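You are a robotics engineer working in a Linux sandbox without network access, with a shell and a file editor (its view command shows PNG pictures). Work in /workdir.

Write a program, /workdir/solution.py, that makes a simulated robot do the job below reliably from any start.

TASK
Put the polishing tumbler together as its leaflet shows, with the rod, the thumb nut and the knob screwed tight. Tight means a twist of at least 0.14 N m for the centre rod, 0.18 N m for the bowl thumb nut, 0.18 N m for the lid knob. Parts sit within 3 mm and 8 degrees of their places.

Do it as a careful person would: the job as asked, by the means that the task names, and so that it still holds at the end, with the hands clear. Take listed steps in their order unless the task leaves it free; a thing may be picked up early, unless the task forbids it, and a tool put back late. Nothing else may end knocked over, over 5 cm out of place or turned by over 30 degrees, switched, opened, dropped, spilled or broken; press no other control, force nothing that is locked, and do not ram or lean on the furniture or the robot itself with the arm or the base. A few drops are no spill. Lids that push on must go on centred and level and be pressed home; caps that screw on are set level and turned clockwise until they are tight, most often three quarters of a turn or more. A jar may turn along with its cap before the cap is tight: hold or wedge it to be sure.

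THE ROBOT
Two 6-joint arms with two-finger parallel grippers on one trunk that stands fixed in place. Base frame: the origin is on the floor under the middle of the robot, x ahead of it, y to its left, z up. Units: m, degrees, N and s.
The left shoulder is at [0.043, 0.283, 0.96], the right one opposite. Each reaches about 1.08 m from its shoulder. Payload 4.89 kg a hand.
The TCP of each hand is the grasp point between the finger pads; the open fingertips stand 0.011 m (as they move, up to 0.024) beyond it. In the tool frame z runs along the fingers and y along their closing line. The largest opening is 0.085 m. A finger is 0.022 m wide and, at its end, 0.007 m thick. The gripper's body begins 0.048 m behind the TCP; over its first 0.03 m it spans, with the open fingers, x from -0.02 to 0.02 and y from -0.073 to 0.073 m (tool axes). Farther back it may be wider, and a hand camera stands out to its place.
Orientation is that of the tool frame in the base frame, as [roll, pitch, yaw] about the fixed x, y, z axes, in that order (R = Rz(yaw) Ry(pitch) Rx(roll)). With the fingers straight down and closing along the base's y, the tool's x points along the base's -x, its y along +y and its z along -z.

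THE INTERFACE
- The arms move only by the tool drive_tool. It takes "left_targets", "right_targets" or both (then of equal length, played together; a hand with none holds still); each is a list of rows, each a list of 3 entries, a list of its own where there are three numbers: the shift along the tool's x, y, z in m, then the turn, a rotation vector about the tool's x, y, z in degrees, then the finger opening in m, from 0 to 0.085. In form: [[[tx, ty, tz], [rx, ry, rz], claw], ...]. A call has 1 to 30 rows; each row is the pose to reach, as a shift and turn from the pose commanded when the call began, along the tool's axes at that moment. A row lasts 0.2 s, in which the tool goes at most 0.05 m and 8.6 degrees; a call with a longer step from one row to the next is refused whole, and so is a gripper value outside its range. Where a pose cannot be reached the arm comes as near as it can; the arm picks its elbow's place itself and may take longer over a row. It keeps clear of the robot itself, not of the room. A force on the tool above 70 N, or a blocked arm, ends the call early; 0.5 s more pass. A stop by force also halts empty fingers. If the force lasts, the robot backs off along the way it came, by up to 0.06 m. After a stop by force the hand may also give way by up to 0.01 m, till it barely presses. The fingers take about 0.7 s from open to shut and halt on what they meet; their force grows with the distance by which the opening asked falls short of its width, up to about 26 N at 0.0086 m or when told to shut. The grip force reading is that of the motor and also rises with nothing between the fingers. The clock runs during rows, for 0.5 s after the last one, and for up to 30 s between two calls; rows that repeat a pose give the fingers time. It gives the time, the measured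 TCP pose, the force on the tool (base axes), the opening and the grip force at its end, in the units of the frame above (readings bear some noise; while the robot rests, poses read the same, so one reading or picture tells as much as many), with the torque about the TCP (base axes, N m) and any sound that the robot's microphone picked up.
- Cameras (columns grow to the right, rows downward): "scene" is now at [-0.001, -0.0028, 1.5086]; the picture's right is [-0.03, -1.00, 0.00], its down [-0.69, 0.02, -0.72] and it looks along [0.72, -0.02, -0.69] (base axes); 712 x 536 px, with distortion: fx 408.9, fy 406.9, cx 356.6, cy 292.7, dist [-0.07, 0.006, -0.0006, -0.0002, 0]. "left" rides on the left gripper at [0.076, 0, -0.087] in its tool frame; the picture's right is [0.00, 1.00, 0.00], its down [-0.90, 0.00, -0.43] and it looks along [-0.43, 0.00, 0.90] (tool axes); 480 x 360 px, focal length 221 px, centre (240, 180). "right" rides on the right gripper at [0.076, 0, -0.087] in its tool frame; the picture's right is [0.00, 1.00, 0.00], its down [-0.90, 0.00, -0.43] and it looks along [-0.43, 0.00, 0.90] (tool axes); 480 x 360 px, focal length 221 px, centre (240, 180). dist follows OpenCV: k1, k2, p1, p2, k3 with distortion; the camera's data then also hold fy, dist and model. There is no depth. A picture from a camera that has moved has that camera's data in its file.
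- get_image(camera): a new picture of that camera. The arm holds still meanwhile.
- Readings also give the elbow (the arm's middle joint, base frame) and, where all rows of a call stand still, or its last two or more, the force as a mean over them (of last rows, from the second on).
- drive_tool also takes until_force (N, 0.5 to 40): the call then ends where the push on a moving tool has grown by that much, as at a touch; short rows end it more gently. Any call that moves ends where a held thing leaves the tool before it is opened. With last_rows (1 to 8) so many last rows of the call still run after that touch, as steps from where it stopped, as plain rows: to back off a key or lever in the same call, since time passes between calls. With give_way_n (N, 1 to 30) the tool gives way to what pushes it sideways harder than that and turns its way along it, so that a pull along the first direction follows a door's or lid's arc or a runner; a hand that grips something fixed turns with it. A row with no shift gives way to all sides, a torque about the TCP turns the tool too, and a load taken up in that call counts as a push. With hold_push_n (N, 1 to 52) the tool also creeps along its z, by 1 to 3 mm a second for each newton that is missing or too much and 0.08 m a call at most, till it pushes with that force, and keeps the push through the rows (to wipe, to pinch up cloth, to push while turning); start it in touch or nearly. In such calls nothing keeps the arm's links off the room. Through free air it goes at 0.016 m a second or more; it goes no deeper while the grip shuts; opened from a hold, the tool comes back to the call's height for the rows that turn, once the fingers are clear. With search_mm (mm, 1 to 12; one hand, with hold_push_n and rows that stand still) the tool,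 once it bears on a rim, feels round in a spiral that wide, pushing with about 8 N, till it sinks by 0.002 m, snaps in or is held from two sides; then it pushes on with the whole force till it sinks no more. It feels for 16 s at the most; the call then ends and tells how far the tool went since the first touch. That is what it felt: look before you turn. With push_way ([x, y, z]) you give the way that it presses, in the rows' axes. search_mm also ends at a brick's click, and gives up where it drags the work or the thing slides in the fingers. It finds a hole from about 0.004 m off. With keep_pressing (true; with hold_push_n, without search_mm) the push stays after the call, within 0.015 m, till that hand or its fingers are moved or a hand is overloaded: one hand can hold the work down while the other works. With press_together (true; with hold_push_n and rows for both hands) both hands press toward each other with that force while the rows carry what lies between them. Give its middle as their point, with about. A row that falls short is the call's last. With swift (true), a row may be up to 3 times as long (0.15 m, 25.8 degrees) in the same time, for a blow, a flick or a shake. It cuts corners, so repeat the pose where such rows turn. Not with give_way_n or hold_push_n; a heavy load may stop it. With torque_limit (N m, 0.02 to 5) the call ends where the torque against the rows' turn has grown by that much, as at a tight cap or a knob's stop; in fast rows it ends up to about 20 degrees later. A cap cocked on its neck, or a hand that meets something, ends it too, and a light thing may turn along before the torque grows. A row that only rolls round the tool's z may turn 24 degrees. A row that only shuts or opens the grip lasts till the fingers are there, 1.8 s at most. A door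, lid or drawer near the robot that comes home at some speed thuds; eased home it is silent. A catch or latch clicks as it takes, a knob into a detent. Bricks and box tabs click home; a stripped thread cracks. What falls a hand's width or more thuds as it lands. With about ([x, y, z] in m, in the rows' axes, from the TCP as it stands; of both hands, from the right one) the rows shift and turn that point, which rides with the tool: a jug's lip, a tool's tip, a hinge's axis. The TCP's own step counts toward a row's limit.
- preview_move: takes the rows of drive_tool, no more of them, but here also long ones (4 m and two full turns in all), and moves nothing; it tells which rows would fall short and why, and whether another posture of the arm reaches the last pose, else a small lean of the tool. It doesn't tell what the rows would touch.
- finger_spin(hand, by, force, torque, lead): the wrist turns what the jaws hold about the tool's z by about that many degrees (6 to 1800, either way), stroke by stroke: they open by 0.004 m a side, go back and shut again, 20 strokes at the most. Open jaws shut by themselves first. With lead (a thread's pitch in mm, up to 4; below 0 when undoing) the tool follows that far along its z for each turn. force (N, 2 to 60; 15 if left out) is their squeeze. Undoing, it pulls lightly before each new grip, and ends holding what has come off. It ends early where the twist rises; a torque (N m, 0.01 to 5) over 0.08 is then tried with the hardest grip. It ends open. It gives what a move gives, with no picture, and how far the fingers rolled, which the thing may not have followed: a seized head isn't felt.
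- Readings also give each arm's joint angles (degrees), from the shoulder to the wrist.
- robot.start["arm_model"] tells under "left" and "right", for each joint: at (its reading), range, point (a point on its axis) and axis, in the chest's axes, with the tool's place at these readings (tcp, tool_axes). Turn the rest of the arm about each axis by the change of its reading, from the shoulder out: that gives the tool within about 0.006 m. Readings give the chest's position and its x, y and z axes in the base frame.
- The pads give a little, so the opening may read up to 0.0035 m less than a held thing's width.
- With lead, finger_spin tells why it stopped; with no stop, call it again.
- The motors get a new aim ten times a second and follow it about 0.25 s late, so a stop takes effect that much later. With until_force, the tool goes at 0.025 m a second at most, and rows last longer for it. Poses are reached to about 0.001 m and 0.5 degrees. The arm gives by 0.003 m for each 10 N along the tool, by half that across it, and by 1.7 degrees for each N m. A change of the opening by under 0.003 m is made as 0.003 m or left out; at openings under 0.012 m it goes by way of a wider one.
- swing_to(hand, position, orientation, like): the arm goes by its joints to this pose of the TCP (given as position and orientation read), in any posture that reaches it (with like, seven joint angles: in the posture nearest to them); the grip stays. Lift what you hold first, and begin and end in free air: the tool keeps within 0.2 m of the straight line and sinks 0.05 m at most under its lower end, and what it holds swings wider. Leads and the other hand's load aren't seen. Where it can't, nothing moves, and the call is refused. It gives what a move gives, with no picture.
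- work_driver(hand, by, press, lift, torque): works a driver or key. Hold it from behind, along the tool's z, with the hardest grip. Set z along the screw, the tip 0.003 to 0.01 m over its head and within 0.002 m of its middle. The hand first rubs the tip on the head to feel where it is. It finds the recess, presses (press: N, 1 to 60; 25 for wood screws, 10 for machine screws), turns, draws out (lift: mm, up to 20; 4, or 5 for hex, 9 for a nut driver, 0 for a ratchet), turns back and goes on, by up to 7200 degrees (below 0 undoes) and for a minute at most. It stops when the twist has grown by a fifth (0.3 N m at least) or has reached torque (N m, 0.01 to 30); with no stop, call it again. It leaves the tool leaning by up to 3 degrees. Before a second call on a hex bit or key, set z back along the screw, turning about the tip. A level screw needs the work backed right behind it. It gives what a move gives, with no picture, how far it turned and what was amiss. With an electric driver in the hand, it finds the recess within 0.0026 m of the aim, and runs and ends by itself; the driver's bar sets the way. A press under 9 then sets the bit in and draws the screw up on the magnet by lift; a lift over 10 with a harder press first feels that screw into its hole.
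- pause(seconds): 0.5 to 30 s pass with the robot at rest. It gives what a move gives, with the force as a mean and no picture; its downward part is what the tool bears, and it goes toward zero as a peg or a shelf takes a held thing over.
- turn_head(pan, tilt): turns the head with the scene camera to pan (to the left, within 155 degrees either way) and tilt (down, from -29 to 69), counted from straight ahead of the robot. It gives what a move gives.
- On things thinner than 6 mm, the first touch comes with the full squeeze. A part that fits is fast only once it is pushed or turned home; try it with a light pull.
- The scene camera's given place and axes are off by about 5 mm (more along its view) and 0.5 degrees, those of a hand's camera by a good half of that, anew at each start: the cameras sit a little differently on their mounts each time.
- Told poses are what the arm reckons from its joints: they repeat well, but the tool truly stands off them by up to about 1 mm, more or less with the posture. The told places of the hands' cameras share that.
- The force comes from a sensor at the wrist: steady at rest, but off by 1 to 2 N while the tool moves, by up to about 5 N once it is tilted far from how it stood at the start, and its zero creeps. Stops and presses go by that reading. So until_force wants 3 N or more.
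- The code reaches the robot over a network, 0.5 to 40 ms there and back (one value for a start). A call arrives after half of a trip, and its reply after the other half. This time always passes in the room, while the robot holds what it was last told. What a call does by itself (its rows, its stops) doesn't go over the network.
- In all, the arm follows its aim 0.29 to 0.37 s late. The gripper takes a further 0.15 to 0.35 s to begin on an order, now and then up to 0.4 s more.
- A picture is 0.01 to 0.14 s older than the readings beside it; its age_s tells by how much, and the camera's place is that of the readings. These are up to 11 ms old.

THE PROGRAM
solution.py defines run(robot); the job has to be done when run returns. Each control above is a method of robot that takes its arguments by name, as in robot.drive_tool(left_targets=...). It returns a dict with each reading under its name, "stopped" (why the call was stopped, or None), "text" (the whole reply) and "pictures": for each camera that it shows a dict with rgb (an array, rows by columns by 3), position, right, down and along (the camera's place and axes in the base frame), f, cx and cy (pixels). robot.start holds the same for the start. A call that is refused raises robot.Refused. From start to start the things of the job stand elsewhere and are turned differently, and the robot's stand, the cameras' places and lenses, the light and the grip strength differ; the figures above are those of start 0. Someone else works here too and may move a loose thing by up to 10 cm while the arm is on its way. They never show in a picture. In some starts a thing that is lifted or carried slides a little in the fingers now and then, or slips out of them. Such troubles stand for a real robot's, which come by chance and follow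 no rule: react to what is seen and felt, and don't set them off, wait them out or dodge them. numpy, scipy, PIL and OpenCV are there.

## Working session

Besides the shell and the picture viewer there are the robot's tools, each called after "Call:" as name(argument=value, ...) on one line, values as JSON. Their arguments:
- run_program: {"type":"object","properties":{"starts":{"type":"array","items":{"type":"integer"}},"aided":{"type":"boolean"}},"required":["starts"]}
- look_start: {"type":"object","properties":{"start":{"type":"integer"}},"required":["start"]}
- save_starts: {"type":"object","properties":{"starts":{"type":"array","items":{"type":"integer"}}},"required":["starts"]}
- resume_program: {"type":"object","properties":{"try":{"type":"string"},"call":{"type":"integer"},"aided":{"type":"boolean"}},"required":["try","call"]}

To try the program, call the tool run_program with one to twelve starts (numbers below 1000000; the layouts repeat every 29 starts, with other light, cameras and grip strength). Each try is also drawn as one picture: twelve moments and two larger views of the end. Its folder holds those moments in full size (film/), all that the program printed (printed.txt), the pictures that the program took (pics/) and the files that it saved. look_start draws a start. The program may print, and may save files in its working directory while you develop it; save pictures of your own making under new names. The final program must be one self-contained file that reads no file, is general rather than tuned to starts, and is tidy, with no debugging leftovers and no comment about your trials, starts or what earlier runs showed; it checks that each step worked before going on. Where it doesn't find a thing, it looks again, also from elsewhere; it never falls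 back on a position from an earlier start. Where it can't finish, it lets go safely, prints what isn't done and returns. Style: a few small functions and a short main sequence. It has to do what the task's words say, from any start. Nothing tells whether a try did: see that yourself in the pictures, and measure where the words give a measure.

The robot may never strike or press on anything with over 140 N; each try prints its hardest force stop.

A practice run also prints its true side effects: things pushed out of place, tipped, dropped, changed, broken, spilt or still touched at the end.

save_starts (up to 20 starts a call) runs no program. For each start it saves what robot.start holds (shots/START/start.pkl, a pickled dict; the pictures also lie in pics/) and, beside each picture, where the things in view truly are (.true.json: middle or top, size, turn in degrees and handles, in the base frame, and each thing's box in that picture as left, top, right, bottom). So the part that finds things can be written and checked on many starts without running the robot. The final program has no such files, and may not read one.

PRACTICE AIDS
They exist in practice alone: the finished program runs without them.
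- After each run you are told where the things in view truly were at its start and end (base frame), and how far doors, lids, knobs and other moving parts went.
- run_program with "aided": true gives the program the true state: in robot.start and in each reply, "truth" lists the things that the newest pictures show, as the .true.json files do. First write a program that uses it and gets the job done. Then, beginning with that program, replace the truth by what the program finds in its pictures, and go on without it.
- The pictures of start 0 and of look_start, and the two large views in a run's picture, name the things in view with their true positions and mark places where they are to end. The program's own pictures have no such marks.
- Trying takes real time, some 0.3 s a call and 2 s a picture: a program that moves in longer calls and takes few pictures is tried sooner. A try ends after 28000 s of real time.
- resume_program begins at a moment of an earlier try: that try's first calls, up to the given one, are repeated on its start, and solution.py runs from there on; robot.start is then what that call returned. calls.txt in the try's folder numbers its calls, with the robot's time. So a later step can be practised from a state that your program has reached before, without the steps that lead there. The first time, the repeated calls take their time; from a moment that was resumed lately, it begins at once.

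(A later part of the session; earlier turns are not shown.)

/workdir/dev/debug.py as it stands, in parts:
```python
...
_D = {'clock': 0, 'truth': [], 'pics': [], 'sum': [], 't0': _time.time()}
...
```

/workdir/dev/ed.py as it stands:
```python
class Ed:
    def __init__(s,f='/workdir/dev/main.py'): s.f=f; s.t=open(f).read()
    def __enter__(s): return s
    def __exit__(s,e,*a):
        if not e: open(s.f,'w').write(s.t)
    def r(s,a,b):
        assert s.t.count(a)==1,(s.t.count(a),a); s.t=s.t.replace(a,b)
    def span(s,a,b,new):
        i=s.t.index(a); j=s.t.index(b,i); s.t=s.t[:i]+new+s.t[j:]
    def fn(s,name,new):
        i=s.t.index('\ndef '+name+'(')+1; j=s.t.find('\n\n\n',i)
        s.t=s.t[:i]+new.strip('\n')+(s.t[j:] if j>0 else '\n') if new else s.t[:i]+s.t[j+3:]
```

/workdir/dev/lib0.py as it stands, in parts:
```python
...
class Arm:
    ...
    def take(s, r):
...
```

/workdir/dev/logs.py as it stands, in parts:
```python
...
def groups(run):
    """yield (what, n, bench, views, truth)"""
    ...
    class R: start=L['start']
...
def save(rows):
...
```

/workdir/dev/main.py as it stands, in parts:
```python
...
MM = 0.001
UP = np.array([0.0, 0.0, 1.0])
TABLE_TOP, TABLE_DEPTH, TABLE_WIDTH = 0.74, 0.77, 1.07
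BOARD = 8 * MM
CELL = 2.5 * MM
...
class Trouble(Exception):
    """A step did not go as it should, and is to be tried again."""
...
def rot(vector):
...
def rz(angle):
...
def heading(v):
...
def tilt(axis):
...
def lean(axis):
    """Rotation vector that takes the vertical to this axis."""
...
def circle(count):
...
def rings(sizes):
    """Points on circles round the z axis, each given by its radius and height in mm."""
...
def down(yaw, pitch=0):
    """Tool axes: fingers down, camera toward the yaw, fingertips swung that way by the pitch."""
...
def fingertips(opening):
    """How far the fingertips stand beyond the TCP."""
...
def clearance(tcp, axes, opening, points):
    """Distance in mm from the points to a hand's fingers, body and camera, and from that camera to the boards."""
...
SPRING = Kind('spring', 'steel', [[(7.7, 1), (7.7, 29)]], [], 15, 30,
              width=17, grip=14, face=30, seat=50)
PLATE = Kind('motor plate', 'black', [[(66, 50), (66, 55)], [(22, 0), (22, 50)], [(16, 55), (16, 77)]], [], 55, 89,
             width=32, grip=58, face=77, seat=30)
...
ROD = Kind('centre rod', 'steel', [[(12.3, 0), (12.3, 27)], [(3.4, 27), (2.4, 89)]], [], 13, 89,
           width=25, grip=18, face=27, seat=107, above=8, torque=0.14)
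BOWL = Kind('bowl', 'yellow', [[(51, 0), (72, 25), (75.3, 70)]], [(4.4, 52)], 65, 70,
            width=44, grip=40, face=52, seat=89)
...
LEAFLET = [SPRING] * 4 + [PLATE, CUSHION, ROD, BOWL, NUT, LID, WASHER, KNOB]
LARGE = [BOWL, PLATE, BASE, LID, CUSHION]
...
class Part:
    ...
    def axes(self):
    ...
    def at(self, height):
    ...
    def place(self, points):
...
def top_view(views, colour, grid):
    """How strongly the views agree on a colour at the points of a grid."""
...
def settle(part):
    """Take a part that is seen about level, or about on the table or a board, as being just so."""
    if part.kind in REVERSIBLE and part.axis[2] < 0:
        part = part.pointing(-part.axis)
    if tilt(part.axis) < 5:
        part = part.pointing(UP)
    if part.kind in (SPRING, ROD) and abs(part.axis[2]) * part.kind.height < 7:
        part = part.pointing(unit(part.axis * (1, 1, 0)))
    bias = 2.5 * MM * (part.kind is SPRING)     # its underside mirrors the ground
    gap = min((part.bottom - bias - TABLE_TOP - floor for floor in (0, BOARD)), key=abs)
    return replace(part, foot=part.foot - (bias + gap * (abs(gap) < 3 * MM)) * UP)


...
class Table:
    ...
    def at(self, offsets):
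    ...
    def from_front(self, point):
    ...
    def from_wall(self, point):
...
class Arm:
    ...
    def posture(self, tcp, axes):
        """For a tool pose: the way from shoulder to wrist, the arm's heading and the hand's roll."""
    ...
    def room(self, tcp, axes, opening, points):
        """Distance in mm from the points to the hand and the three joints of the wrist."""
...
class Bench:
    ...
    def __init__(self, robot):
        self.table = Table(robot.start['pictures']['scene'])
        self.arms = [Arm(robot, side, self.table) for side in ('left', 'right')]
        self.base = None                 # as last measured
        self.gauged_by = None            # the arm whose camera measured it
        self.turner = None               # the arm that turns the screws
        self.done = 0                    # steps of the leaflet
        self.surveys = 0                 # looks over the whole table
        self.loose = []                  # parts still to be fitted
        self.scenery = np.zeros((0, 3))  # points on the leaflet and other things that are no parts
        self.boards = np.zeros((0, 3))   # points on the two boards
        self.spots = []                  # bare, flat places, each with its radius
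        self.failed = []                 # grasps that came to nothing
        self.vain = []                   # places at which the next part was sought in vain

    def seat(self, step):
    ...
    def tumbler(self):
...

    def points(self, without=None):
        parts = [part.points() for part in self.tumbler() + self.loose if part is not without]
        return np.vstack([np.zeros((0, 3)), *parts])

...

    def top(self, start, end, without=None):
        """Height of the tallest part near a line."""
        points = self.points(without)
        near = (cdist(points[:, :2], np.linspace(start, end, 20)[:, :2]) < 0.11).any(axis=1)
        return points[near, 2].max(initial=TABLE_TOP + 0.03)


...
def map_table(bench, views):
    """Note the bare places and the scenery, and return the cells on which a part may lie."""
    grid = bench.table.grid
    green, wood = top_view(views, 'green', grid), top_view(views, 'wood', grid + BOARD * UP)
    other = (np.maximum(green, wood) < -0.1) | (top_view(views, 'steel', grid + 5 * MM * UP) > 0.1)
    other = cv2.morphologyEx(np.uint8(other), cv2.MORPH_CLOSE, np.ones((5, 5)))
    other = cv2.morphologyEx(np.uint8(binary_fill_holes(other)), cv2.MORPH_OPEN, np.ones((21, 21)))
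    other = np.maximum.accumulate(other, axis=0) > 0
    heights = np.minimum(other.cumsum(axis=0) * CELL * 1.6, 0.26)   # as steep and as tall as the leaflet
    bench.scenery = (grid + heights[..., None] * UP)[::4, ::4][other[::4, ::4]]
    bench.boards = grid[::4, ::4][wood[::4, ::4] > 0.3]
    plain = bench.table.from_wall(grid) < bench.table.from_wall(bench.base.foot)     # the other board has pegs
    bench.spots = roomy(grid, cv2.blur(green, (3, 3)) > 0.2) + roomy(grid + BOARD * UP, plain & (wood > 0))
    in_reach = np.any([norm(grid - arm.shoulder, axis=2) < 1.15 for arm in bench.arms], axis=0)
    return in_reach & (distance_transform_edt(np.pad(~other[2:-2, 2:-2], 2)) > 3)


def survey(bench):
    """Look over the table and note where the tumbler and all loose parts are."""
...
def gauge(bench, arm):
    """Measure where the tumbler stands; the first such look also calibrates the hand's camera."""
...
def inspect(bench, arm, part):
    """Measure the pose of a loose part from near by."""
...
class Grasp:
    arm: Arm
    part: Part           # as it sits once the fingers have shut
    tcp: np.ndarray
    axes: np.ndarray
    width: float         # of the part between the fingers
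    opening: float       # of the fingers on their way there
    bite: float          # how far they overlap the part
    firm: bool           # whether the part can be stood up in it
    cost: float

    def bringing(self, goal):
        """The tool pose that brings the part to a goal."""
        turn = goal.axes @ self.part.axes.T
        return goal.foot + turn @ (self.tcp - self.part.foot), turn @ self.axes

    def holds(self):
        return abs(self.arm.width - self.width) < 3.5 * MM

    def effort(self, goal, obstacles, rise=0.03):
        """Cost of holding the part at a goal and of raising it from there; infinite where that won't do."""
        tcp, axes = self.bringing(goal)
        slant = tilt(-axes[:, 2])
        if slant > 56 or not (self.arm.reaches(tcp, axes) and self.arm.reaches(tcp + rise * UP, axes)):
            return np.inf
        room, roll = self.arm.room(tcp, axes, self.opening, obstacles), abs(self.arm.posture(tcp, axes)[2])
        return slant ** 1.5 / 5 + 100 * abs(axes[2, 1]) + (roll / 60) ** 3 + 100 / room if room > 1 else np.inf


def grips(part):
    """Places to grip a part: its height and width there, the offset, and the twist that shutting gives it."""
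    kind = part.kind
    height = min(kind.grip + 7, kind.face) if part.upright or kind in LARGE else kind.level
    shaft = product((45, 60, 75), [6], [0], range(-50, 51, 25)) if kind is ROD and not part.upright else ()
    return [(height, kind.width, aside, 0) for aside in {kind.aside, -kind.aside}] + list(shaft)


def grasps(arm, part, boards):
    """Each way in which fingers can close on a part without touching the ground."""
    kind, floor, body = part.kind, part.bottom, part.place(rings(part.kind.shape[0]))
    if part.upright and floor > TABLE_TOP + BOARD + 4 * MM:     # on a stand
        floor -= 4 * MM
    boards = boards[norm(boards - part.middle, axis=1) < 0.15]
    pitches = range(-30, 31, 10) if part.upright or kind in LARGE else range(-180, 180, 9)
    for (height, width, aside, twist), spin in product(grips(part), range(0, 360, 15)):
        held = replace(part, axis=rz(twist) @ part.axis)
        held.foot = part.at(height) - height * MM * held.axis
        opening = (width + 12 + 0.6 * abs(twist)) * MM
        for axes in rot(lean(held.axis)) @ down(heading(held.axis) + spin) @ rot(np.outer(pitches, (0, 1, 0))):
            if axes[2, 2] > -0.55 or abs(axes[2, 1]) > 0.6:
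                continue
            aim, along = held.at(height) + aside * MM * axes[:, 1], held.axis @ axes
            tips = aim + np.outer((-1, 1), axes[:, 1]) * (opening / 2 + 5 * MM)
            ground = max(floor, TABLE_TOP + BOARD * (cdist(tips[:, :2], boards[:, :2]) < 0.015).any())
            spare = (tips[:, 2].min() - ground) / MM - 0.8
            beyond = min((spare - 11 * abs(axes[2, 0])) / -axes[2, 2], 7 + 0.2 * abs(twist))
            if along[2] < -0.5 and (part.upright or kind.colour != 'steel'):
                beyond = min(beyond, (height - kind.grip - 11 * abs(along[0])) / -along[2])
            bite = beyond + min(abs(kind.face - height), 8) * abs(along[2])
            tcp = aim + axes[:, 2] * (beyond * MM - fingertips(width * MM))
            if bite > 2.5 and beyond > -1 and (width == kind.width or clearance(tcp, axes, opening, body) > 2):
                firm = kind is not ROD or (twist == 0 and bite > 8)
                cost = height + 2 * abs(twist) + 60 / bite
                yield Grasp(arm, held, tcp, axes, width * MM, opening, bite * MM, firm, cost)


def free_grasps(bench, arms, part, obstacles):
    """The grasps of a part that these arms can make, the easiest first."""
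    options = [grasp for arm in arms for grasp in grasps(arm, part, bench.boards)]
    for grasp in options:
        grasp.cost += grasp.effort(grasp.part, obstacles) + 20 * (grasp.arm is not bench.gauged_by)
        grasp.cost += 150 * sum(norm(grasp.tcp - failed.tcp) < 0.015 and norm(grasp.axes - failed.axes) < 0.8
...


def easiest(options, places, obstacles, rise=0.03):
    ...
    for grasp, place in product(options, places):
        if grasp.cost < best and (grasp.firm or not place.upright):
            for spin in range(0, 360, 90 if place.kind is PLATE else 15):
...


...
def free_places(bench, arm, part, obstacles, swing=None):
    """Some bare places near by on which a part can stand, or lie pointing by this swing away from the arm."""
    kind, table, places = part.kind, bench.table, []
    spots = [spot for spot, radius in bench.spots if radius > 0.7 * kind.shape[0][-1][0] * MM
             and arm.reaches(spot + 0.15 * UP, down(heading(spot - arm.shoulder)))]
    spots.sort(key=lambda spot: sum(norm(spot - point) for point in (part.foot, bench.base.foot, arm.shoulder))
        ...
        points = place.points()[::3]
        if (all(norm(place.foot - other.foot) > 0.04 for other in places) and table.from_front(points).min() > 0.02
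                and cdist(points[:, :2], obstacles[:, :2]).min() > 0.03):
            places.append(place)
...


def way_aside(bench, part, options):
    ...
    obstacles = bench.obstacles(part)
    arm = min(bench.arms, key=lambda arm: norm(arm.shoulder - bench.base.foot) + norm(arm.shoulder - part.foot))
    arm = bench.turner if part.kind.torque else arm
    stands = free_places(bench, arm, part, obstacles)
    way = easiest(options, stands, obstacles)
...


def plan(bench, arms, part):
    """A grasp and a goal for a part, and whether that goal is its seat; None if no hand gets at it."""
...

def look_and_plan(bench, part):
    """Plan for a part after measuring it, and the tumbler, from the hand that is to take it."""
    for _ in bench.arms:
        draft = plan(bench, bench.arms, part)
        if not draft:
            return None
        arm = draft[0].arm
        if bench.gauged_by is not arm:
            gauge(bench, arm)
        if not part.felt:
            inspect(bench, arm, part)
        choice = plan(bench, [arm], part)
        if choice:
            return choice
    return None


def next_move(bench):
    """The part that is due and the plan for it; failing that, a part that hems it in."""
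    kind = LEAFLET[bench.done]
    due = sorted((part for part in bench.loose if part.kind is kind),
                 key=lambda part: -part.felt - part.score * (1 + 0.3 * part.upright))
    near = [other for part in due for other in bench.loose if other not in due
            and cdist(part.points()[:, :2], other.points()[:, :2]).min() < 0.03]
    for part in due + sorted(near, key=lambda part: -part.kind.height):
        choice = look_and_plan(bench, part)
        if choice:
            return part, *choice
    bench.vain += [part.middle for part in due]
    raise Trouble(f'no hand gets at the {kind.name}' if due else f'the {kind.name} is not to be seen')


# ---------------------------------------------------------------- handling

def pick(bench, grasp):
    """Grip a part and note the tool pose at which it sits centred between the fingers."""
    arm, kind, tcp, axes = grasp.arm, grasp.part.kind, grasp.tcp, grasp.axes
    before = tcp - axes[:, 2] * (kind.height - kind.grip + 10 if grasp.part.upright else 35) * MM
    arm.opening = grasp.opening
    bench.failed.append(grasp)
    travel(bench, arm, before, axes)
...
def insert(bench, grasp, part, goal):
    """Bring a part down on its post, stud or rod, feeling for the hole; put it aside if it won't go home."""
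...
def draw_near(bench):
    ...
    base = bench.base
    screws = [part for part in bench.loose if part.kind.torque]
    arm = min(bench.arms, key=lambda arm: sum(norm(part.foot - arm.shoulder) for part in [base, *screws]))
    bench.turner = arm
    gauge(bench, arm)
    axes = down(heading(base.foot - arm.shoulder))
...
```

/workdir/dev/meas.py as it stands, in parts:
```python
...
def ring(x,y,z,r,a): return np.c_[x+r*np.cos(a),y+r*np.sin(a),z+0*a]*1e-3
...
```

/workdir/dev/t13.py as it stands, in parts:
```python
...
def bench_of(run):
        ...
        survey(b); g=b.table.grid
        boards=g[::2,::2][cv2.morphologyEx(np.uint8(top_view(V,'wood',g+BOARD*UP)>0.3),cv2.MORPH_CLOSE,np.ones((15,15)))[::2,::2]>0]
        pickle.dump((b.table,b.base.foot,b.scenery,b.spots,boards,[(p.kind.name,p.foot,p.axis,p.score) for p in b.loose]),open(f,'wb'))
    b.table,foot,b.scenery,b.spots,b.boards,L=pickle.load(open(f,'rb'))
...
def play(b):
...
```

```bash
cd /workdir/dev && python3 - <<'EOF'
from ed import Ed
with Ed() as e:
    e.r("(bias + gap * (abs(gap) < 3 * MM)) * UP)","(bias + gap * (gap < 3 * MM)) * UP)")
    e.span("def look_and_plan(bench, part):","# ---------------------------------------------------------------- handling",'''def look_and_plan(bench, part):
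    """Plan for a part after measuring it, and the tumbler, from the hand that is to take it."""
    for _ in bench.arms:
        draft = plan(bench, bench.arms, part)
        arm = draft[0].arm if draft else bench.nearest_arm(part)
        if bench.gauged_by is not arm:
            gauge(bench, arm)
        if not part.felt:
            inspect(bench, arm, part)
        choice = plan(bench, [arm], part)
        if choice:
            return choice
    return None


def in_the_way(bench, part):
    """The loose parts without which this one would be much easier to take."""
    def cost(*without):
        options = free_grasps(bench, bench.arms, part, bench.obstacles(part, *without))
        return options[0].cost if options else 1000

    near = [other for other in bench.loose if other is not part and cdist(part.points(), other.points()).min() < 0.12]
    worth_it = cost() - 100
    return [other for other in near if worth_it > 0 and cost(other) < worth_it]


def next_move(bench):
    """The part that is due, or one that is in its way, and the plan for it."""
    kind = LEAFLET[bench.done]
    due = [part for part in bench.loose if part.kind is kind]
    for wanted in sorted(due, key=lambda part: -part.felt - part.score * (1 + 0.3 * part.upright)):
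        for part in [*in_the_way(bench, wanted), wanted]:
            choice = look_and_plan(bench, part)
            if choice:
                return part, *choice
        bench.vain.append(wanted.middle)
    raise Trouble(f'no hand gets at the {kind.name}' if due else f'the {kind.name} is not to be seen')


''')
    e.span("    def points(self, without=None):","    def top(self",'''    def nearest_arm(self, *parts):
        return min(self.arms, key=lambda arm: sum(norm(part.foot - arm.shoulder) for part in parts))

    def points(self, *without):
        parts = [part.points() for part in self.tumbler() + self.loose if part not in without]
        return np.vstack([np.zeros((0, 3)), *parts])

    def obstacles(self, *without):
        return np.r_[self.points(*without), self.scenery]

''')
    e.r('''    arm = min(bench.arms, key=lambda arm: norm(arm.shoulder - bench.base.foot) + norm(arm.shoulder - part.foot))
    arm = bench.turner if part.kind.torque else arm
''','''    arm = bench.turner if part.kind.torque else bench.nearest_arm(bench.base, part)
''')
    e.r('''    screws = [part for part in bench.loose if part.kind.torque]
    arm = min(bench.arms, key=lambda arm: sum(norm(part.foot - arm.shoulder) for part in [base, *screws]))
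    bench.turner = arm
''','''    arm = bench.turner = bench.nearest_arm(base, *(part for part in bench.loose if part.kind.torque))
''')
    e.r('''    kind, table, places = part.kind, bench.table, []
''','''    kind, table, places = part.kind, bench.table, []
    margin = 0.012 if kind in LARGE else 0.03
''')
    e.r('''        if (all(norm(place.foot - other.foot) > 0.04 for other in places) and table.from_front(points).min() > 0.02
                and cdist(points[:, :2], obstacles[:, :2]).min() > 0.03):''','''        if (all(norm(place.foot - other.foot) > 0.04 for other in places)
                and min(*table.from_front(points), cdist(points[:, :2], obstacles[:, :2]).min()) > margin):''')
EOF
rm cache_*.pkl; cat > t17.py <<'EOF'
from t13 import *
for run in sys.argv[1:]:
    b=bench_of(run); b.done=3; S=[p for p in b.loose if p.kind is SPRING]
    for s in S[1:]: b.loose.remove(s)
    pl=[p for p in b.loose if p.kind is PLATE][0]
    S[0].foot=pl.foot+b.table.axes@(0,-0.045,0); S[0].axis=UP
    print(run,play(b)); b.done=4; print(play(b),flush=True)
EOF
export OMP_NUM_THREADS=1; (timeout 560 python3 t13.py rod 014_start9 014_start29 014_start13 014_start15 & timeout 560 python3 t17.py 014_start4 014_start1 014_start6 014_start12 010_start3; wait)
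```

```text
014_start4  late0:r0>0b14[ 226 -777  740] ring0:r0>0b14 2s
 late0:r0>0b14 0s
start9  rod90:r0>8(w6 o18 c64)b3[724  86 752] rod90:r45>45(w6 o18 c170)b11[875 -77 740] rod0:r0>0(w25 o37 c36)b8 9s
014_start1  late0:l0>0b14[931 353 740] ring0:l20>20b10 2s
 late0:l10>10b13 0s
014_start6  late0:l0>0b14[950 410 740] ring0:l10>10b13 2s
 late0:l0>0b14 0s
start29  rod90:r18>18(w6 o48 c218)b2[780  68 752] rod90:r45>45(w25 o37 c98)b11[719  -6 740] rod0:r0>0(w25 o37 c35)b8 12s
014_start12  NONE 1s
 late0:l0>0b14 0s
010_start3  late0:l0>0b14[910 425 740] ring0:l10>10b13 2s
 late0:l10>10b13 0s
start13  rod95:r30>10(w6 o18 c152)b4[ 793 -171  752] rod90:r36>54(w25 o37 c68)b11[735  23 740] rod0:r0>0(w25 o37 c35)b8 11s
start15  rod94:r15>9(w25 o37 c75)b7[ 925 -355  760] rod90:r36>54(w6 o18 c110)b11[700   5 740] rod0:r0>0(w25 o37 c35)b8 7s
```

```bash
cd /workdir/dev && python3 - <<'EOF'
from ed import Ed
with Ed() as e:
    e.r('''                              [(-20, 12, -78), (20, 70, -48)],
                              [(-42, 0, -250), (42, 45, -78)],
''','''                              [(-20, 12, -95), (20, 70, -48)],
''')
    e.r('''    return norm(local[:, None] - np.clip(local[:, None], low, high), axis=2).min(initial=min(camera, 30))''',
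'''    boxes = norm(local[:, None] - np.clip(local[:, None], low, high), axis=2)
    barrel = np.hypot(*np.maximum([norm(local[:, :2], axis=1) - 41, local[:, 2] + 78], 0))
    return np.c_[boxes, barrel].min(initial=min(camera, 30))''')
    e.r("    margin = 0.012 if kind in LARGE else 0.03\n","    margin = 0.012 if kind in LARGE else 0.03\n    sole, _ = min(sum(kind.shape, []), key=lambda ring: ring[1])\n")
    e.r("if radius > 0.7 * kind.shape[0][-1][0] * MM\n             and arm","\n             if radius > sole * MM and arm")
    e.r("for spot, radius in bench.spots \n","for spot, radius in bench.spots\n")
EOF
export OMP_NUM_THREADS=1; (timeout 560 python3 t13.py rod 014_start29 010_start0 014_start13 & timeout 560 python3 t17.py 014_start12 014_start29 014_start10;  python3 t16.py 014_start29; wait)
```

```text
014_start12  late0:l0>0b14[950 360 740] ring0:l10>10b13 2s
 late0:l0>0b14 0s
014_start29  late0:l10>10b13[918 396 740] ring0:l10>10b13 1s
 late0:l10>10b13 1s
start29  rod90:r18>18(w6 o48 c218)b2[780  68 752] rod90:r45>45(w25 o37 c98)b11[719  -6 740] rod0:r0>0(w25 o37 c35)b8 13s
014_start10  late0:l0>0b14[905 384 740] ring0:l0>0b14 2s
 late0:l0>0b14 0s
014_start29 rod [1090.3 -322.3  752.5] -125.17367825596844 bowl [ 930.6 -271.9  748. ] scenery dist 22.591885618714095 bowl dist 74.00154077080165
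   all 2 ['t17 w6 o48 b2.8 c218', 't17 w6 o48 b2.8 c223']
   no scenery 2 ['t17 w6 o48 b2.8 c218', 't17 w6 o48 b2.8 c223']
   no bowl 4 ['t30 w25 o37 b4.5 c91', 't30 w25 o37 b4.5 c98']
start0  rod90:r18>23(w6 o48 c225)b2[779  76 752] rod90:r54>36(w6 o18 c247)b11[720   1 740] rod0:r0>0(w25 o37 c35)b8 9s
start13  rod95:r30>10(w6 o18 c152)b4[ 793 -171  752] rod90:r36>54(w25 o37 c68)b11[735  23 740] rod0:r0>0(w25 o37 c35)b8 11s
```

```bash
cd /workdir/dev && python3 - <<'EOF'
from ed import Ed
with Ed() as e:
    e.r("product(grips(part), range(0, 360, 15)):","product(grips(part), range(0, 360, 15 if part.upright else 5)):")
EOF
cat > t18.py <<'EOF'
from t13 import *
for run in sys.argv[1:]:
    b=bench_of(run); b.done=6; b.loose=[p for p in b.loose if p.kind in LEAFLET[6:]]
    rod=[p for p in b.loose if p.kind is ROD][0]; bowl=[p for p in b.loose if p.kind is BOWL][0]; c=rod.at(44.5); c[2]=0.7525; h0=heading(rod.axis); out=[]
    for h in h0+np.arange(0,360,45):
        rod.axis=rz(h)[:,0]; rod.foot=c-0.0445*rod.axis
        O=free_grasps(b,b.arms[1:],rod,b.obstacles(rod)); U=[g for g in O if g.opening-g.width<0.013]
        N=[g for g in free_grasps(b,b.arms[1:],rod,b.obstacles(rod,bowl)) if g.opening-g.width<0.013] if not U else []
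        f=lambda O: 't%dw%db%.0f'%(tilt(-O[0].axes[:,2]),O[0].width*1000,O[0].bite*1000) if O else '-'
        out.append('%d:%s'%(heading(rod.axis),f(U) if U else 'tw '+f(O)+' nobowl '+f(N)))
    print(run[4:],(c*1000).astype(int)[:2],' | '.join(out),flush=True)
EOF
export OMP_NUM_THREADS=1; (timeout 560 python3 t18.py 014_start29 014_start13 014_start6 & timeout 560 python3 t18.py 014_start12 014_start15 014_start4; wait)
```

```text
start29 [1064 -358] -125:tw t17w6b3 nobowl t30w25b5 | -80:tw - nobowl - | -35:t28w6b9 | 9:t27w6b10 | 54:tw - nobowl t30w6b7 | 99:tw - nobowl - | 144:t36w25b9 | -170:t36w25b9
start12 [1063 -366] -63:t17w25b5 | -18:t17w25b5 | 26:t17w25b9 | 71:t17w25b5 | 116:t26w25b3 | 161:t28w25b7 | -153:t36w25b11 | -108:t26w25b3
start13 [1069 -423] -67:t23w25b5 | -22:t17w25b5 | 22:t18w25b9 | 67:t20w25b4 | 112:t26w25b3 | 157:t36w25b11 | -157:t36w25b11 | -112:t26w25b3
start15 [1050 -310] -58:t17w25b5 | -13:t13w25b7 | 31:t18w25b9 | 76:t17w25b5 | 121:t21w25b3 | 166:t13w6b8 | -148:t27w25b9 | -103:t30w25b5
start6 [1026 -372] 43:t10w25b8 | 88:t15w25b6 | 133:t27w25b11 | 178:t27w25b11 | -136:t18w25b9 | -91:t14w25b6 | -46:t10w25b8 | -1:t9w25b8
start4 [ 566 -884] -124:t0w25b7 | -79:t0w25b7 | -34:t0w25b7 | 10:t0w25b7 | 55:t0w25b7 | 100:t0w25b7 | 145:t0w25b7 | -169:t0w25b7
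```

```bash
cd /workdir/dev && cat > t19.py <<'EOF'
from t13 import *
b=bench_of('014_start29'); b.done=6; b.loose=[p for p in b.loose if p.kind in LEAFLET[6:]]
rod=[p for p in b.loose if p.kind is ROD][0]; bowl=[p for p in b.loose if p.kind is BOWL][0]; c=rod.at(44.5); c[2]=0.7525; a=b.arms[1]
print('front',b.table.front*1000,b.table.yaw,'wall',b.table.from_wall(c)*1000, a.shoulder*1000)
for h in (-125,-80,99):
    rod.axis=rz(h)[:,0]; rod.foot=c-0.0445*rod.axis; R=[]
    for g in grasps(a,rod,b.boards):
        if g.opening-g.width>0.013: continue
        w,_,roll=a.posture(g.tcp,g.axes)
        m=[812-norm(w)*1000,160-abs(roll),b.table.from_wall(a.shoulder+w)*1000-60,a.room(g.tcp,g.axes,g.opening,b.points(rod)),a.room(g.tcp,g.axes,g.opening,b.scenery)]
        R.append((min(m[:3])+min(m[3],3)*4+min(m[4],3),m,tilt(-g.axes[:,2]),g.width,g.bite,(g.tcp-rod.foot)@rod.axis))
    for r in sorted(R,key=lambda r:-r[0])[:4]: print(h,np.array(r[1]),'t%d w%d b%.1f'%(r[2],r[3]*1000,r[4]*1000))
EOF
OMP_NUM_THREADS=1 python3 t19.py; python3 - <<'EOF'
import sys; sys.path.insert(0,'/workdir/dev')
from logs import *
for what,name,n,load,T in groups('010_start0'):
    if name=='centre rod':
        b,V=load(); save([[v.picture['rgb'] for v in V[:3]]]); break
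EOF
```

```text
front [674.5 -55.9 740. ] -0.5 wall 235.61697984856028 [  60.  -419.9  959.9]
-125 [ 7.6 41.7 14.2  0.  21. ] t30 w25 b4.5
-125 [ 7.6 98.3 14.2  0.  21. ] t30 w25 b4.5
-125 [ 3.9 41.  54.8  0.  22.5] t26 w25 b3.0
-125 [ 3.9 99.  54.8  0.  22.5] t26 w25 b3.0
-80 [-80.6  80.  120.3   6.3  30. ] t18 w6 b2.8
-80 [-80.6  60.  120.3   6.3  30. ] t18 w6 b2.8
-80 [-81.2  80.9 107.   11.7  29.8] t18 w6 b2.8
-80 [-81.2  59.1 107.   18.9  29.8] t18 w6 b2.8
99 [-82.   61.1 121.4   5.4  30. ] t18 w6 b2.8
99 [-82.   78.9 121.4   5.4  30. ] t18 w6 b2.8
99 [-83.   59.2  92.9  30.   25.6] t18 w25 b2.8
99 [-83.   80.8  92.9  14.6  25.6] t18 w25 b2.8
```

View /workdir/pics/m.png

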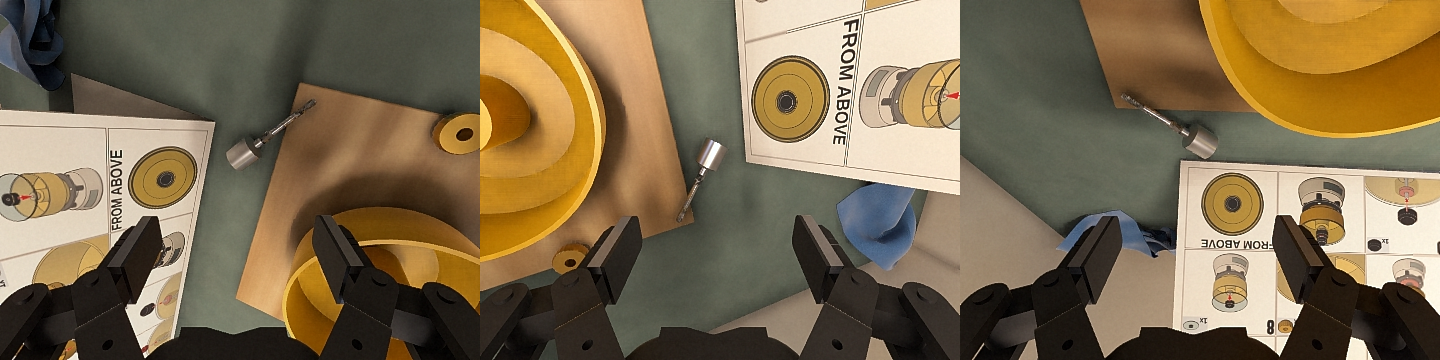

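```bash
cd /workdir/dev && python3 - <<'EOF'
from ed import Ed
with Ed() as e:
    e.span("def grips(part):","def free_grasps(",'''def grips(part):
    """Places to grip a part: its height and width there, and the offset from its axis."""
    kind = part.kind
    height = min(kind.grip + 7, kind.face) if part.upright or kind in LARGE else kind.level
    shaft = [(45, 6, 0), (60, 6, 0), (75, 6, 0)] if kind is ROD and not part.upright else []
    return [(height, kind.width, aside) for aside in {kind.aside, -kind.aside}] + shaft


def approaches(part):
    """Tool axes that close across a part's axis and come from above."""
    spins = np.arange(0, 360, 15 if part.upright else 5) + heading(part.axis)
    pitches = range(-30, 31, 10) if part.upright or part.kind in LARGE else range(-180, 180, 9)
    frames = rot(lean(part.axis)) @ rot(np.outer(spins, UP))[:, None] @ down(0) @ rot(np.outer(pitches, (0, 1, 0)))
    return frames[(frames[..., 2, 2] < -0.55) & (abs(frames[..., 2, 1]) < 0.6)]


def grasps(arm, part, boards):
    """Each way in which fingers can close on a part without touching the ground."""
    kind, floor, body = part.kind, part.bottom, part.place(rings(part.kind.shape[0]))
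    if part.upright and floor > TABLE_TOP + BOARD + 4 * MM:     # on a stand
        floor -= 4 * MM
    boards = boards[norm(boards - part.middle, axis=1) < 0.15]
    for (height, width, aside), axes in product(grips(part), approaches(part)):
        aim, along, opening = part.at(height) + aside * MM * axes[:, 1], part.axis @ axes, (width + 12) * MM
        tips = aim + np.outer((-1, 1), axes[:, 1]) * (opening / 2 + 5 * MM)
        ground = max(floor, TABLE_TOP + BOARD * (cdist(tips[:, :2], boards[:, :2]) < 0.015).any())
        beyond = min(((tips[:, 2].min() - ground) / MM - 0.8 - 11 * abs(axes[2, 0])) / -axes[2, 2], 7)
        if along[2] < -0.5 and (part.upright or kind.colour != 'steel'):
            beyond = min(beyond, (height - kind.grip - 11 * abs(along[0])) / -along[2])
        bite = beyond + min(abs(kind.face - height), 8) * abs(along[2])
        tcp = aim + axes[:, 2] * (beyond * MM - fingertips(width * MM))
        if bite > 2.5 and beyond > -1 and (width == kind.width or clearance(tcp, axes, opening, body) > 2):
            yield Grasp(arm, replace(part), tcp, axes, width * MM, opening, bite * MM, height + 60 / bite)


''')
    e.r('''    firm: bool           # whether the part can be stood up in it
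''','')
    e.r("    part: Part           # as it sits once the fingers have shut\n","    part: Part           # as it was when it was taken\n")
    e.r('''        if grasp.cost < best and (grasp.firm or not place.upright):''','''        shaky = place.kind is ROD and place.upright and grasp.bite < 8 * MM
        if grasp.cost < best and not shaky:''')
    e.r('''    bench.boards = grid[::4, ::4][wood[::4, ::4] > 0.3]
''','''    nearest_seen = tuple(distance_transform_edt(abs(green) + abs(wood) < 0.4, return_indices=True)[1])
    green, wood = green[nearest_seen], wood[nearest_seen]
    bench.boards = grid[::4, ::4][wood[::4, ::4] > 0.3]
''')
    e.r('''        self.vain = [] ''','''        self.reserved = None             # a grasp for which room is being made
        self.vain = [] ''')
    e.r('''        if (all(norm(place.foot - other.foot) > 0.04 for other in places)
                and min(*table.from_front(points), cdist(points[:, :2], obstacles[:, :2]).min()) > margin):''','''        if (all(norm(place.foot - other.foot) > 0.04 for other in places)
                and min(*table.from_front(points), cdist(points[:, :2], obstacles[:, :2]).min()) > margin
                and (not bench.reserved or bench.reserved.room(points) > 15)):''')
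    e.r('''    def effort(self''','''    def room(self, points):
        return self.arm.room(self.tcp, self.axes, self.opening, points)

    def effort(self''')
    e.span("def in_the_way(bench, part):","# ---------------------------------------------------------------- handling",'''def in_the_way(bench, part):
    """Each loose part without which this one would be much easier to take, and the grasp that it bars."""
    def best(*without):
        return free_grasps(bench, bench.arms, part, bench.obstacles(part, *without))[:1]

    worth_it = min((grasp.cost for grasp in best()), default=np.inf) - 100
    for other in bench.loose:
        if worth_it > 0 and other is not part and cdist(part.points(), other.points()).min() < 0.12:
            yield from ((other, grasp) for grasp in best(other) if grasp.cost < worth_it)


def next_move(bench):
    """The part that is due, or one that is in its way, and the plan for it."""
    kind = LEAFLET[bench.done]
    due = [part for part in bench.loose if part.kind is kind]
    for wanted in sorted(due, key=lambda part: -part.felt - part.score * (1 + 0.3 * part.upright)):
        for part, barred in [*in_the_way(bench, wanted), (wanted, None)]:
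            bench.reserved = barred
            choice = look_and_plan(bench, part)
            if choice:
                return part, *choice
        bench.vain.append(wanted.middle)
    raise Trouble(f'no hand gets at the {kind.name}' if due else f'the {kind.name} is not to be seen')


''')
EOF
cat > t20.py <<'EOF'
from logs import *
ims=[]
for run in sys.argv[1:]:
    what,name,n,load,T=next(groups(run)); b,V=load()
    main.survey_views=lambda bench: V
    survey(b); g=b.table.grid
    im=np.zeros((*g.shape[:2],3),np.uint8); im[...,1]=(top_view(V,'green',g)+1)*60; im[...,0]=(top_view(V,'wood',g+BOARD*UP)+1)*60
    px=lambda p: ((p-g[0,0])@b.table.axes/CELL)[...,1::-1].round().astype(int)
    for p in px(b.boards): im[p[1],p[0]]=255,200,0
    for p in px(b.scenery): im[p[1],p[0]]=90,90,255
    for s,r in b.spots: cv2.circle(im,px(s).tolist(),2 if r>0.051 else 1,(255,255,255),-1)
    ims.append(im[::-1,::-1])
save([ims[:3],ims[3:]] if len(ims)>3 else [ims])
EOF
OMP_NUM_THREADS=1 python3 t20.py 014_start29 014_start4 014_start9
```

```text
(no output)
```

View /workdir/pics/m.png

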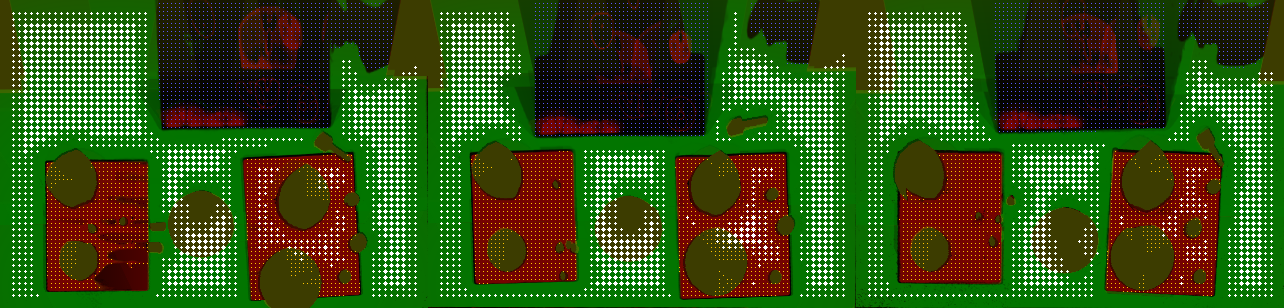

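```bash
cd /workdir/dev && python3 - <<'EOF'
from ed import Ed
with Ed() as e:
    e.r('''    nearest_seen = tuple(distance_transform_edt(abs(green) + abs(wood) < 0.4, return_indices=True)[1])
    green, wood = green[nearest_seen], wood[nearest_seen]
''','''    covered = distance_transform_edt(abs(green) + abs(wood) > 0.4) < 4
    nearest = tuple(distance_transform_edt(np.maximum(green, wood) < 0.4, return_indices=True)[1])
    green, wood = (np.where(covered, ground[nearest], ground) for ground in (green, wood))
''')
with Ed('/workdir/dev/t13.py') as e:
    e.span("        boards=g[::2","        pickle.dump","        boards=b.boards\n")
EOF
rm cache_*; export OMP_NUM_THREADS=1; A="014_start29 010_start0 014_start4 014_start5 014_start12 010_start2 010_start8"; B="014_start6 014_start7 014_start9 014_start13 014_start15 014_start11 010_start3"; (timeout 560 python3 t13.py rod,bowl $A & timeout 560 python3 t13.py rod $B; wait)
```

```text
start29  bowl0:r0>0b11[ 897 -262  748] rod90:r27>21(w25 o37 c101)b2[780  68 752] rod90:r45>45(w25 o37 c98)b11[735  83 740] rod0:r0>0(w25 o37 c35)b8 36s | bowl0:r10>10b10 1s
start6  rod90:r10>9(w25 o37 c48)b8[725 -99 752] rod90:r36>54(w25 o37 c69)b11[695   5 740] rod0:r0>0(w25 o37 c35)b8 40s
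start7  rod90:r10>9(w25 o37 c43)b8[760 -99 752] rod90:r36>54(w25 o37 c71)b11[730  50 740] rod0:r0>0(w25 o37 c35)b8 19s
start0  bowl0:r0>0b11[ 902 -282  748] rod90:r31>33(w25 o37 c93)b4[764  61 752] rod90:r54>36(w6 o18 c169)b11[720 -43 740] rod0:r0>0(w25 o37 c35)b8 38s | bowl0:r10>10b10 1s
start9  rod90:r10>18(w25 o37 c48)b7[724  86 752] rod90:r45>45(w6 o18 c170)b11[875 -77 740] rod0:r0>0(w25 o37 c36)b8 17s
start4  rod90:r0>2(w25 o37 c31)b7[ 502 -905  752] rod90:r36>54(w25 o37 c73)b11[ 449 -852  748] rod0:r0>0(w25 o37 c35)b8 44s | bowl0:r0>0b11 1s
start13  rod95:r20>11(w25 o37 c86)b5[ 793 -171  752] rod90:r36>54(w25 o37 c68)b11[735  23 740] rod0:r0>0(w25 o37 c35)b8 30s
start15  rod94:r21>13(w25 o37 c92)b4[ 925 -355  760] rod90:r36>54(w6 o18 c110)b11[700   5 740] rod0:r0>0(w25 o37 c35)b8 25s
start5  rod90:r19>26(w25 o37 c51)b9[ 835 -339  760] rod90:r36>54(w25 o37 c66)b11[760  65 740] rod0:r0>0(w25 o37 c35)b8 29s | bowl0:r10>10b10 1s
start11  rod90:r36>54(w25 o37 c65)b11[715  65 740] rod0:r0>0(w25 o37 c35)b8 4s
start12  rod90:r20>1(w25 o37 c92)b3[ 815 -390  760] rod90:r36>54(w25 o37 c67)b11[ 710 -165  740] rod0:r0>0(w25 o37 c35)b8 23s | bowl0:r0>0b11 1s
start3  rod90:r21>21(w25 o37 c61)b7[ 910 -355  760] rod90:r36>54(w25 o37 c77)b11[760  65 740] rod0:r0>0(w25 o37 c36)b8 21s
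start2  rod90:r0>2(w6 o18 c74)b7[ 395 -820  760] rod90:r36>54(w25 o37 c87)b8[ 427 -852  748] rod0:r0>0(w25 o37 c35)b8 20s | bowl0:r0>0b11 1s
start8  rod90:r5>6(w25 o37 c44)b7[ 754 -135  752] rod90:r36>54(w25 o37 c68)b11[710 -15 740] rod0:r0>0(w25 o37 c35)b8 36s | bowl0:r0>0b11 1s
```

```bash
cd /workdir/dev && python3 - <<'EOF'
from ed import Ed
with Ed() as e:
    e.r("height + 60 / bite","height + 150 / bite")
with Ed('/workdir/dev/debug.py') as e:
    e.r('''            r = getattr(s.r, name)(**kw); _D['n'] = _D.get('n', 0) + 1
''','''            key = next((k for k in kw if 'targets' in k), None); dropped = False
            if _D.get('drop') is not None and name == 'drive_tool' and len(kw) == 1 and kw[key][0][2] == 0:
                rows = kw[key]; d = norm(np.diff([[0, 0, 0]] + [w[0] for w in rows], axis=0), axis=1).cumsum()
                if d[-1] > _D['drop']:
                    i = int(np.searchsorted(d, _D['drop'])); rows = (rows + rows[-1:] * 3)[:min(i + 4, 30)]
                    kw[key] = [[w[0], w[1], _D['dropw'] if j >= i else 0] for j, w in enumerate(rows)]; dropped = True; _D['drop'] = None
                else: _D['drop'] -= d[-1]
            r = getattr(s.r, name)(**kw); _D['n'] = _D.get('n', 0) + 1
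            if dropped:
                r = dict(s.r.drive_tool(**{key: [[[0, 0, 0], [0, 0, 0], 0]]}), stopped='DROP'); _D['n'] += 1
''')
    e.r("_D.update(hold=(g.part, g.tcp, g.axes)),","_D.update(hold=(g.part, g.tcp, g.axes)), _arm_drop(b, g),")
    e.r("def _inhand(",'''def _arm_drop(b, g):
    _D['drop'] = None; rng = _D['rng']
    if b.done not in _D.setdefault('tried', set()) and rng.random() < _DROP.get(g.part.kind.name, 0):
        _D['drop'] = rng.uniform(0.04, 0.16 if rng.random() > _LATE else 0.12 + norm(g.part.foot - b.base.foot)); _D['dropw'] = g.width + 0.012
    _D['tried'].add(b.done)
def _inhand(''')
    e.r("_D = {'clock'","_DROP = {'spring': 0.1, 'motor plate': 0.35, 'cushion': 0.4, 'centre rod': 0.3, 'bowl': 0.45, 'thumb nut': 0.6, 'lid': 0.7, 'washer': 0.8, 'knob': 1}; _LATE = 0.0\n_D = {'clock'")
    e.r("    _D['aided'] = 'truth' in robot.start\n","    _D['aided'] = 'truth' in robot.start; _D['rng'] = np.random.default_rng()\n")
    e.r("_D['sum'].append('T%d@%d:%s' % (a[0].done, _D['n'], str(e).split('): ')[-1][:30]))","_D['sum'].append('T%d:%s' % (a[0].done, ' '.join(w for w in str(e).split('): ')[-1].split(';')[0].split() if w not in 'the it to be is their on' + LEAFLET[min(a[0].done, 11)].name)[:16]))")
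    e.r("; _D['sum'].append('%.1f' % r)","; _D['sum'].append('%s%.0f' % (seat.kind.name.split()[-1][0], r))")
    e.r("'; '.join(_D['sum']))","' '.join(k + ('x%d' % n if n > 1 else '') for k, n in ((k, len(list(g))) for k, g in __import__('itertools').groupby(_D['sum']))))")
    e.r("    print(' ' * 3000)\n","    print(' ' * 2000)\n")
EOF
cd .. && cat dev/main.py dev/debug.py > solution.py && python3 -m pyflakes solution.py 2>/dev/null; python3 -c "import solution"
```

```text
(no output)
```

Call:
run_program(starts=[29,31,32,33,34,37,9,39,40,41,42,43], aided=true)

```text
start 29: the program ran to its end; ended at 2811 s after 1161 calls; force stops 0; side effects: none; picture: runs/020_start29/film.png
truly, at the start (base frame, m): tumbler base middle [0.884, -0.028, 0.771], turned -82.0 degrees; coil spring middle [0.827, 0.085, 0.748], turned 179.0 degrees; coil spring middle [0.879, 0.079, 0.748], turned -179.0 degrees; coil spring middle [0.892, 0.165, 0.763], turned -135.0 degrees; coil spring middle [0.875, 0.24, 0.763], turned -76.0 degrees; motor plate middle [0.965, 0.27, 0.792], turned -90.0 degrees; rubber cushion middle [0.795, 0.27, 0.762], turned -90.0 degrees; tumbler bowl middle [0.933, -0.274, 0.783], turned -88.0 degrees; tumbler lid middle [0.737, -0.247, 0.76], turned 103.0 degrees; lid washer middle [0.749, -0.381, 0.758], turned -87.0 degrees; centre rod middle [1.064, -0.361, 0.752], turned -125.0 degrees; bowl thumb nut middle [0.941, -0.404, 0.755], turned 174.0 degrees; lid knob middle [0.83, -0.415, 0.757], turned -17.0 degrees
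truly, at the end (base frame, m): tumbler base middle [0.85, -0.036, 0.771], turned -78.0 degrees; coil spring middle [0.805, -0.008, 0.805], turned 143.0 degrees; coil spring middle [0.878, 0.008, 0.805], turned -109.0 degrees; motor plate middle [0.85, -0.036, 0.814], turned 14.0 degrees; tumbler bowl middle [0.85, -0.036, 0.864], turned -75.0 degrees; tumbler lid middle [0.85, -0.036, 0.906], turned 114.0 degrees; lid washer middle [0.756, -0.375, 0.76], turned -57.0 degrees; lid knob middle [0.83, -0.415, 0.757], turned -17.0 degrees
r: the fingers missed the washer
Stopped: the washer could not be fitted. Not done: washer, knob
[2804 #1157]       r drive_tool ['until_force'] [ 769.7 -362.3   34.3] F [-0.8, 3.7, 1.8] w 21.6 stopped in row 3 (right hand): touch
[2805 #1158]       r drive_tool ['until_force'] [ 769.7 -362.2   34.3] F [-0.3, 3.8, 1.1] w 21.6 stopped in row 3 (right hand): touch
                                                                                                                                                                                                                                                                                                                                                                                                                                                                                                                                                                                                                                                                                                                                                                                                                                                                                                                                                                                                                                                                                                                                                                                                                                                                                                                                                                                                                                                                                                                                                  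                                                                                                                                                                                                                                                                                                                                                                                                                                                                                                                              
SUM t=2811 real=3328 T0:fingers missed s-2 s-1x3 T4:DROP p-1 c-0 r-1 T7:DROP b0 T8:DROP n-0 T9:DROP l1 T10:DROP T10:fingers missedx13

start 31: the program ran to its end; ended at 1920 s after 727 calls; force stops 0; side effects: none; picture: runs/020_start31/film.png
truly, at the start (base frame, m): tumbler base middle [0.551, -0.53, 0.771], turned -126.0 degrees; coil spring middle [0.55, -0.337, 0.748], turned -51.0 degrees; coil spring middle [0.662, -0.409, 0.763], turned -122.0 degrees; coil spring middle [0.607, -0.355, 0.763], turned -126.0 degrees; coil spring middle [0.744, -0.465, 0.763], turned -139.0 degrees; motor plate middle [0.842, -0.387, 0.792], turned -139.0 degrees; rubber cushion middle [0.73, -0.259, 0.762], turned -139.0 degrees; tumbler bowl middle [0.492, -0.746, 0.783], turned -135.0 degrees; tumbler lid middle [0.364, -0.619, 0.76], turned -135.0 degrees; lid washer middle [0.234, -0.693, 0.758], turned -135.0 degrees; centre rod middle [0.456, -0.86, 0.76], turned -139.0 degrees; bowl thumb nut middle [0.308, -0.822, 0.755], turned -85.0 degrees; lid knob middle [0.287, -0.72, 0.757], turned 131.0 degrees; bowl board middle [0.393, -0.718, 0.754], turned -135.0 degrees
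truly, at the end (base frame, m): tumbler base middle [0.551, -0.53, 0.771], turned -126.0 degrees; coil spring middle [0.559, -0.582, 0.805], turned -102.0 degrees; coil spring middle [0.602, -0.521, 0.805], turned 95.0 degrees; coil spring middle [0.499, -0.539, 0.805], turned 155.0 degrees; coil spring middle [0.542, -0.478, 0.805], turned -128.0 degrees; motor plate middle [0.551, -0.53, 0.814], turned -124.0 degrees; rubber cushion middle [0.549, -0.53, 0.827], turned -158.0 degrees; tumbler bowl middle [0.55, -0.53, 0.864], turned -129.0 degrees; tumbler lid middle [0.55, -0.53, 0.905], turned -115.0 degrees; lid washer middle [0.551, -0.53, 0.92], turned -126.0 degrees; lid knob middle [0.551, -0.53, 0.932], turned 54.0 degrees; bowl board middle [0.393, -0.717, 0.754], turned -135.0 degrees
 550.3 -530.6  226.4] F [0.3, 0.6, 1.6] w 17.2 stopped in row 12 (right hand): touch
[1917 #724]       r drive_tool ['until_force'] [ 550.2 -530.6  226.4] F [0.3, 0.4, 1.6] w 17.2 stopped in row 3 (right hand): touch
[1917 #724]   FELT knob 0.3
[1917 #725]   seat knob at [ 550.4 -530.3  183. ] tilt 0 hd 0 turn 9.5 sc 0.00 | ERR [-0.6 -0.3  0.5] tilt 0 turn 9
                                                                                                                                                                                                                                                                                                                                                                                                                                                                                                                                                                                                                                                                                                                                                                                                                                                                                                                                                                                                                                                                                                                                                                                                                                                                            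                                                                                                                                                                                                                                                                                                                                                                                                                                                                                                                                                                                                                                                                                                                                                                                                    
SUM t=1920 real=2778 T0:DROP s0 T1:DROP s0x3 p0 T5:DROP T5:fingers missed c1 T6:DROP r-1 T7:DROP b0 n0 T9:DROP l0 T10:DROP w0 T11:DROP k0

start 32: the program ran to its end; ended at 1134 s after 525 calls; force stops 0; side effects: none; picture: runs/020_start32/film.png
truly, at the start (base frame, m): tumbler base middle [0.87, -0.015, 0.771], turned -94.0 degrees; coil spring middle [0.742, 0.143, 0.763], turned -84.0 degrees; coil spring middle [0.734, 0.107, 0.763], turned 57.0 degrees; coil spring middle [0.91, 0.13, 0.763], turned 146.0 degrees; coil spring middle [0.788, 0.124, 0.763], turned -173.0 degrees; motor plate middle [0.913, 0.286, 0.792], turned -84.0 degrees; rubber cushion middle [0.744, 0.269, 0.762], turned -84.0 degrees; tumbler bowl middle [0.925, -0.23, 0.783], turned -90.0 degrees; tumbler lid middle [0.745, -0.23, 0.76], turned -90.0 degrees; lid washer middle [0.705, -0.375, 0.758], turned -90.0 degrees; centre rod middle [1.033, -0.4, 0.752], turned -72.0 degrees; bowl thumb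 nut middle [0.801, -0.423, 0.751], turned 36.0 degrees; lid knob middle [0.764, -0.359, 0.757], turned -137.0 degrees; bowl board middle [0.835, -0.28, 0.754], turned -90.0 degrees; spring board middle [0.833, 0.238, 0.752], turned -84.0 degrees
truly, at the end (base frame, m): tumbler base middle [0.937, -0.038, 0.771], turned -93.0 degrees; coil spring middle [0.742, 0.143, 0.763], turned -84.0 degrees; coil spring middle [0.734, 0.107, 0.763], turned 57.0 degrees; coil spring middle [0.91, 0.13, 0.763], turned 146.0 degrees; coil spring middle [0.788, 0.124, 0.763], turned -173.0 degrees; motor plate middle [0.913, 0.286, 0.792], turned -84.0 degrees; rubber cushion middle [0.744, 0.269, 0.762], turned -84.0 degrees; tumbler bowl middle [0.925, -0.23, 0.783], turned -90.0 degrees; tumbler lid middle [0.745, -0.23, 0.76], turned -90.0 degrees; lid washer middle [0.705, -0.375, 0.758], turned -90.0 degrees; centre rod middle [1.033, -0.4, 0.752], turned -72.0 degrees; bowl thumb nut middle [0.801, -0.423, 0.751], turned 36.0 degrees; lid knob middle [0.764, -0.359, 0.757], turned -137.0 degrees
3 -48.3  82.8] F [0.6, 0.3, -0.2] w 12.1 right hand out of reach, approached as far as the arm can: row 7 (row 7: joint 3 at its end (1 is at the shoulder); short by 0.004 m and 0.0 degrees)
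[1130 #524] TROUBLE the tumbler is not where it was
spring: the tumbler is not where it was
Stopped: the spring could not be fitted. Not done: spring, spring, spring, spring, motor plate, cushion, centre rod, bowl, thumb nut, lid, washer, knob
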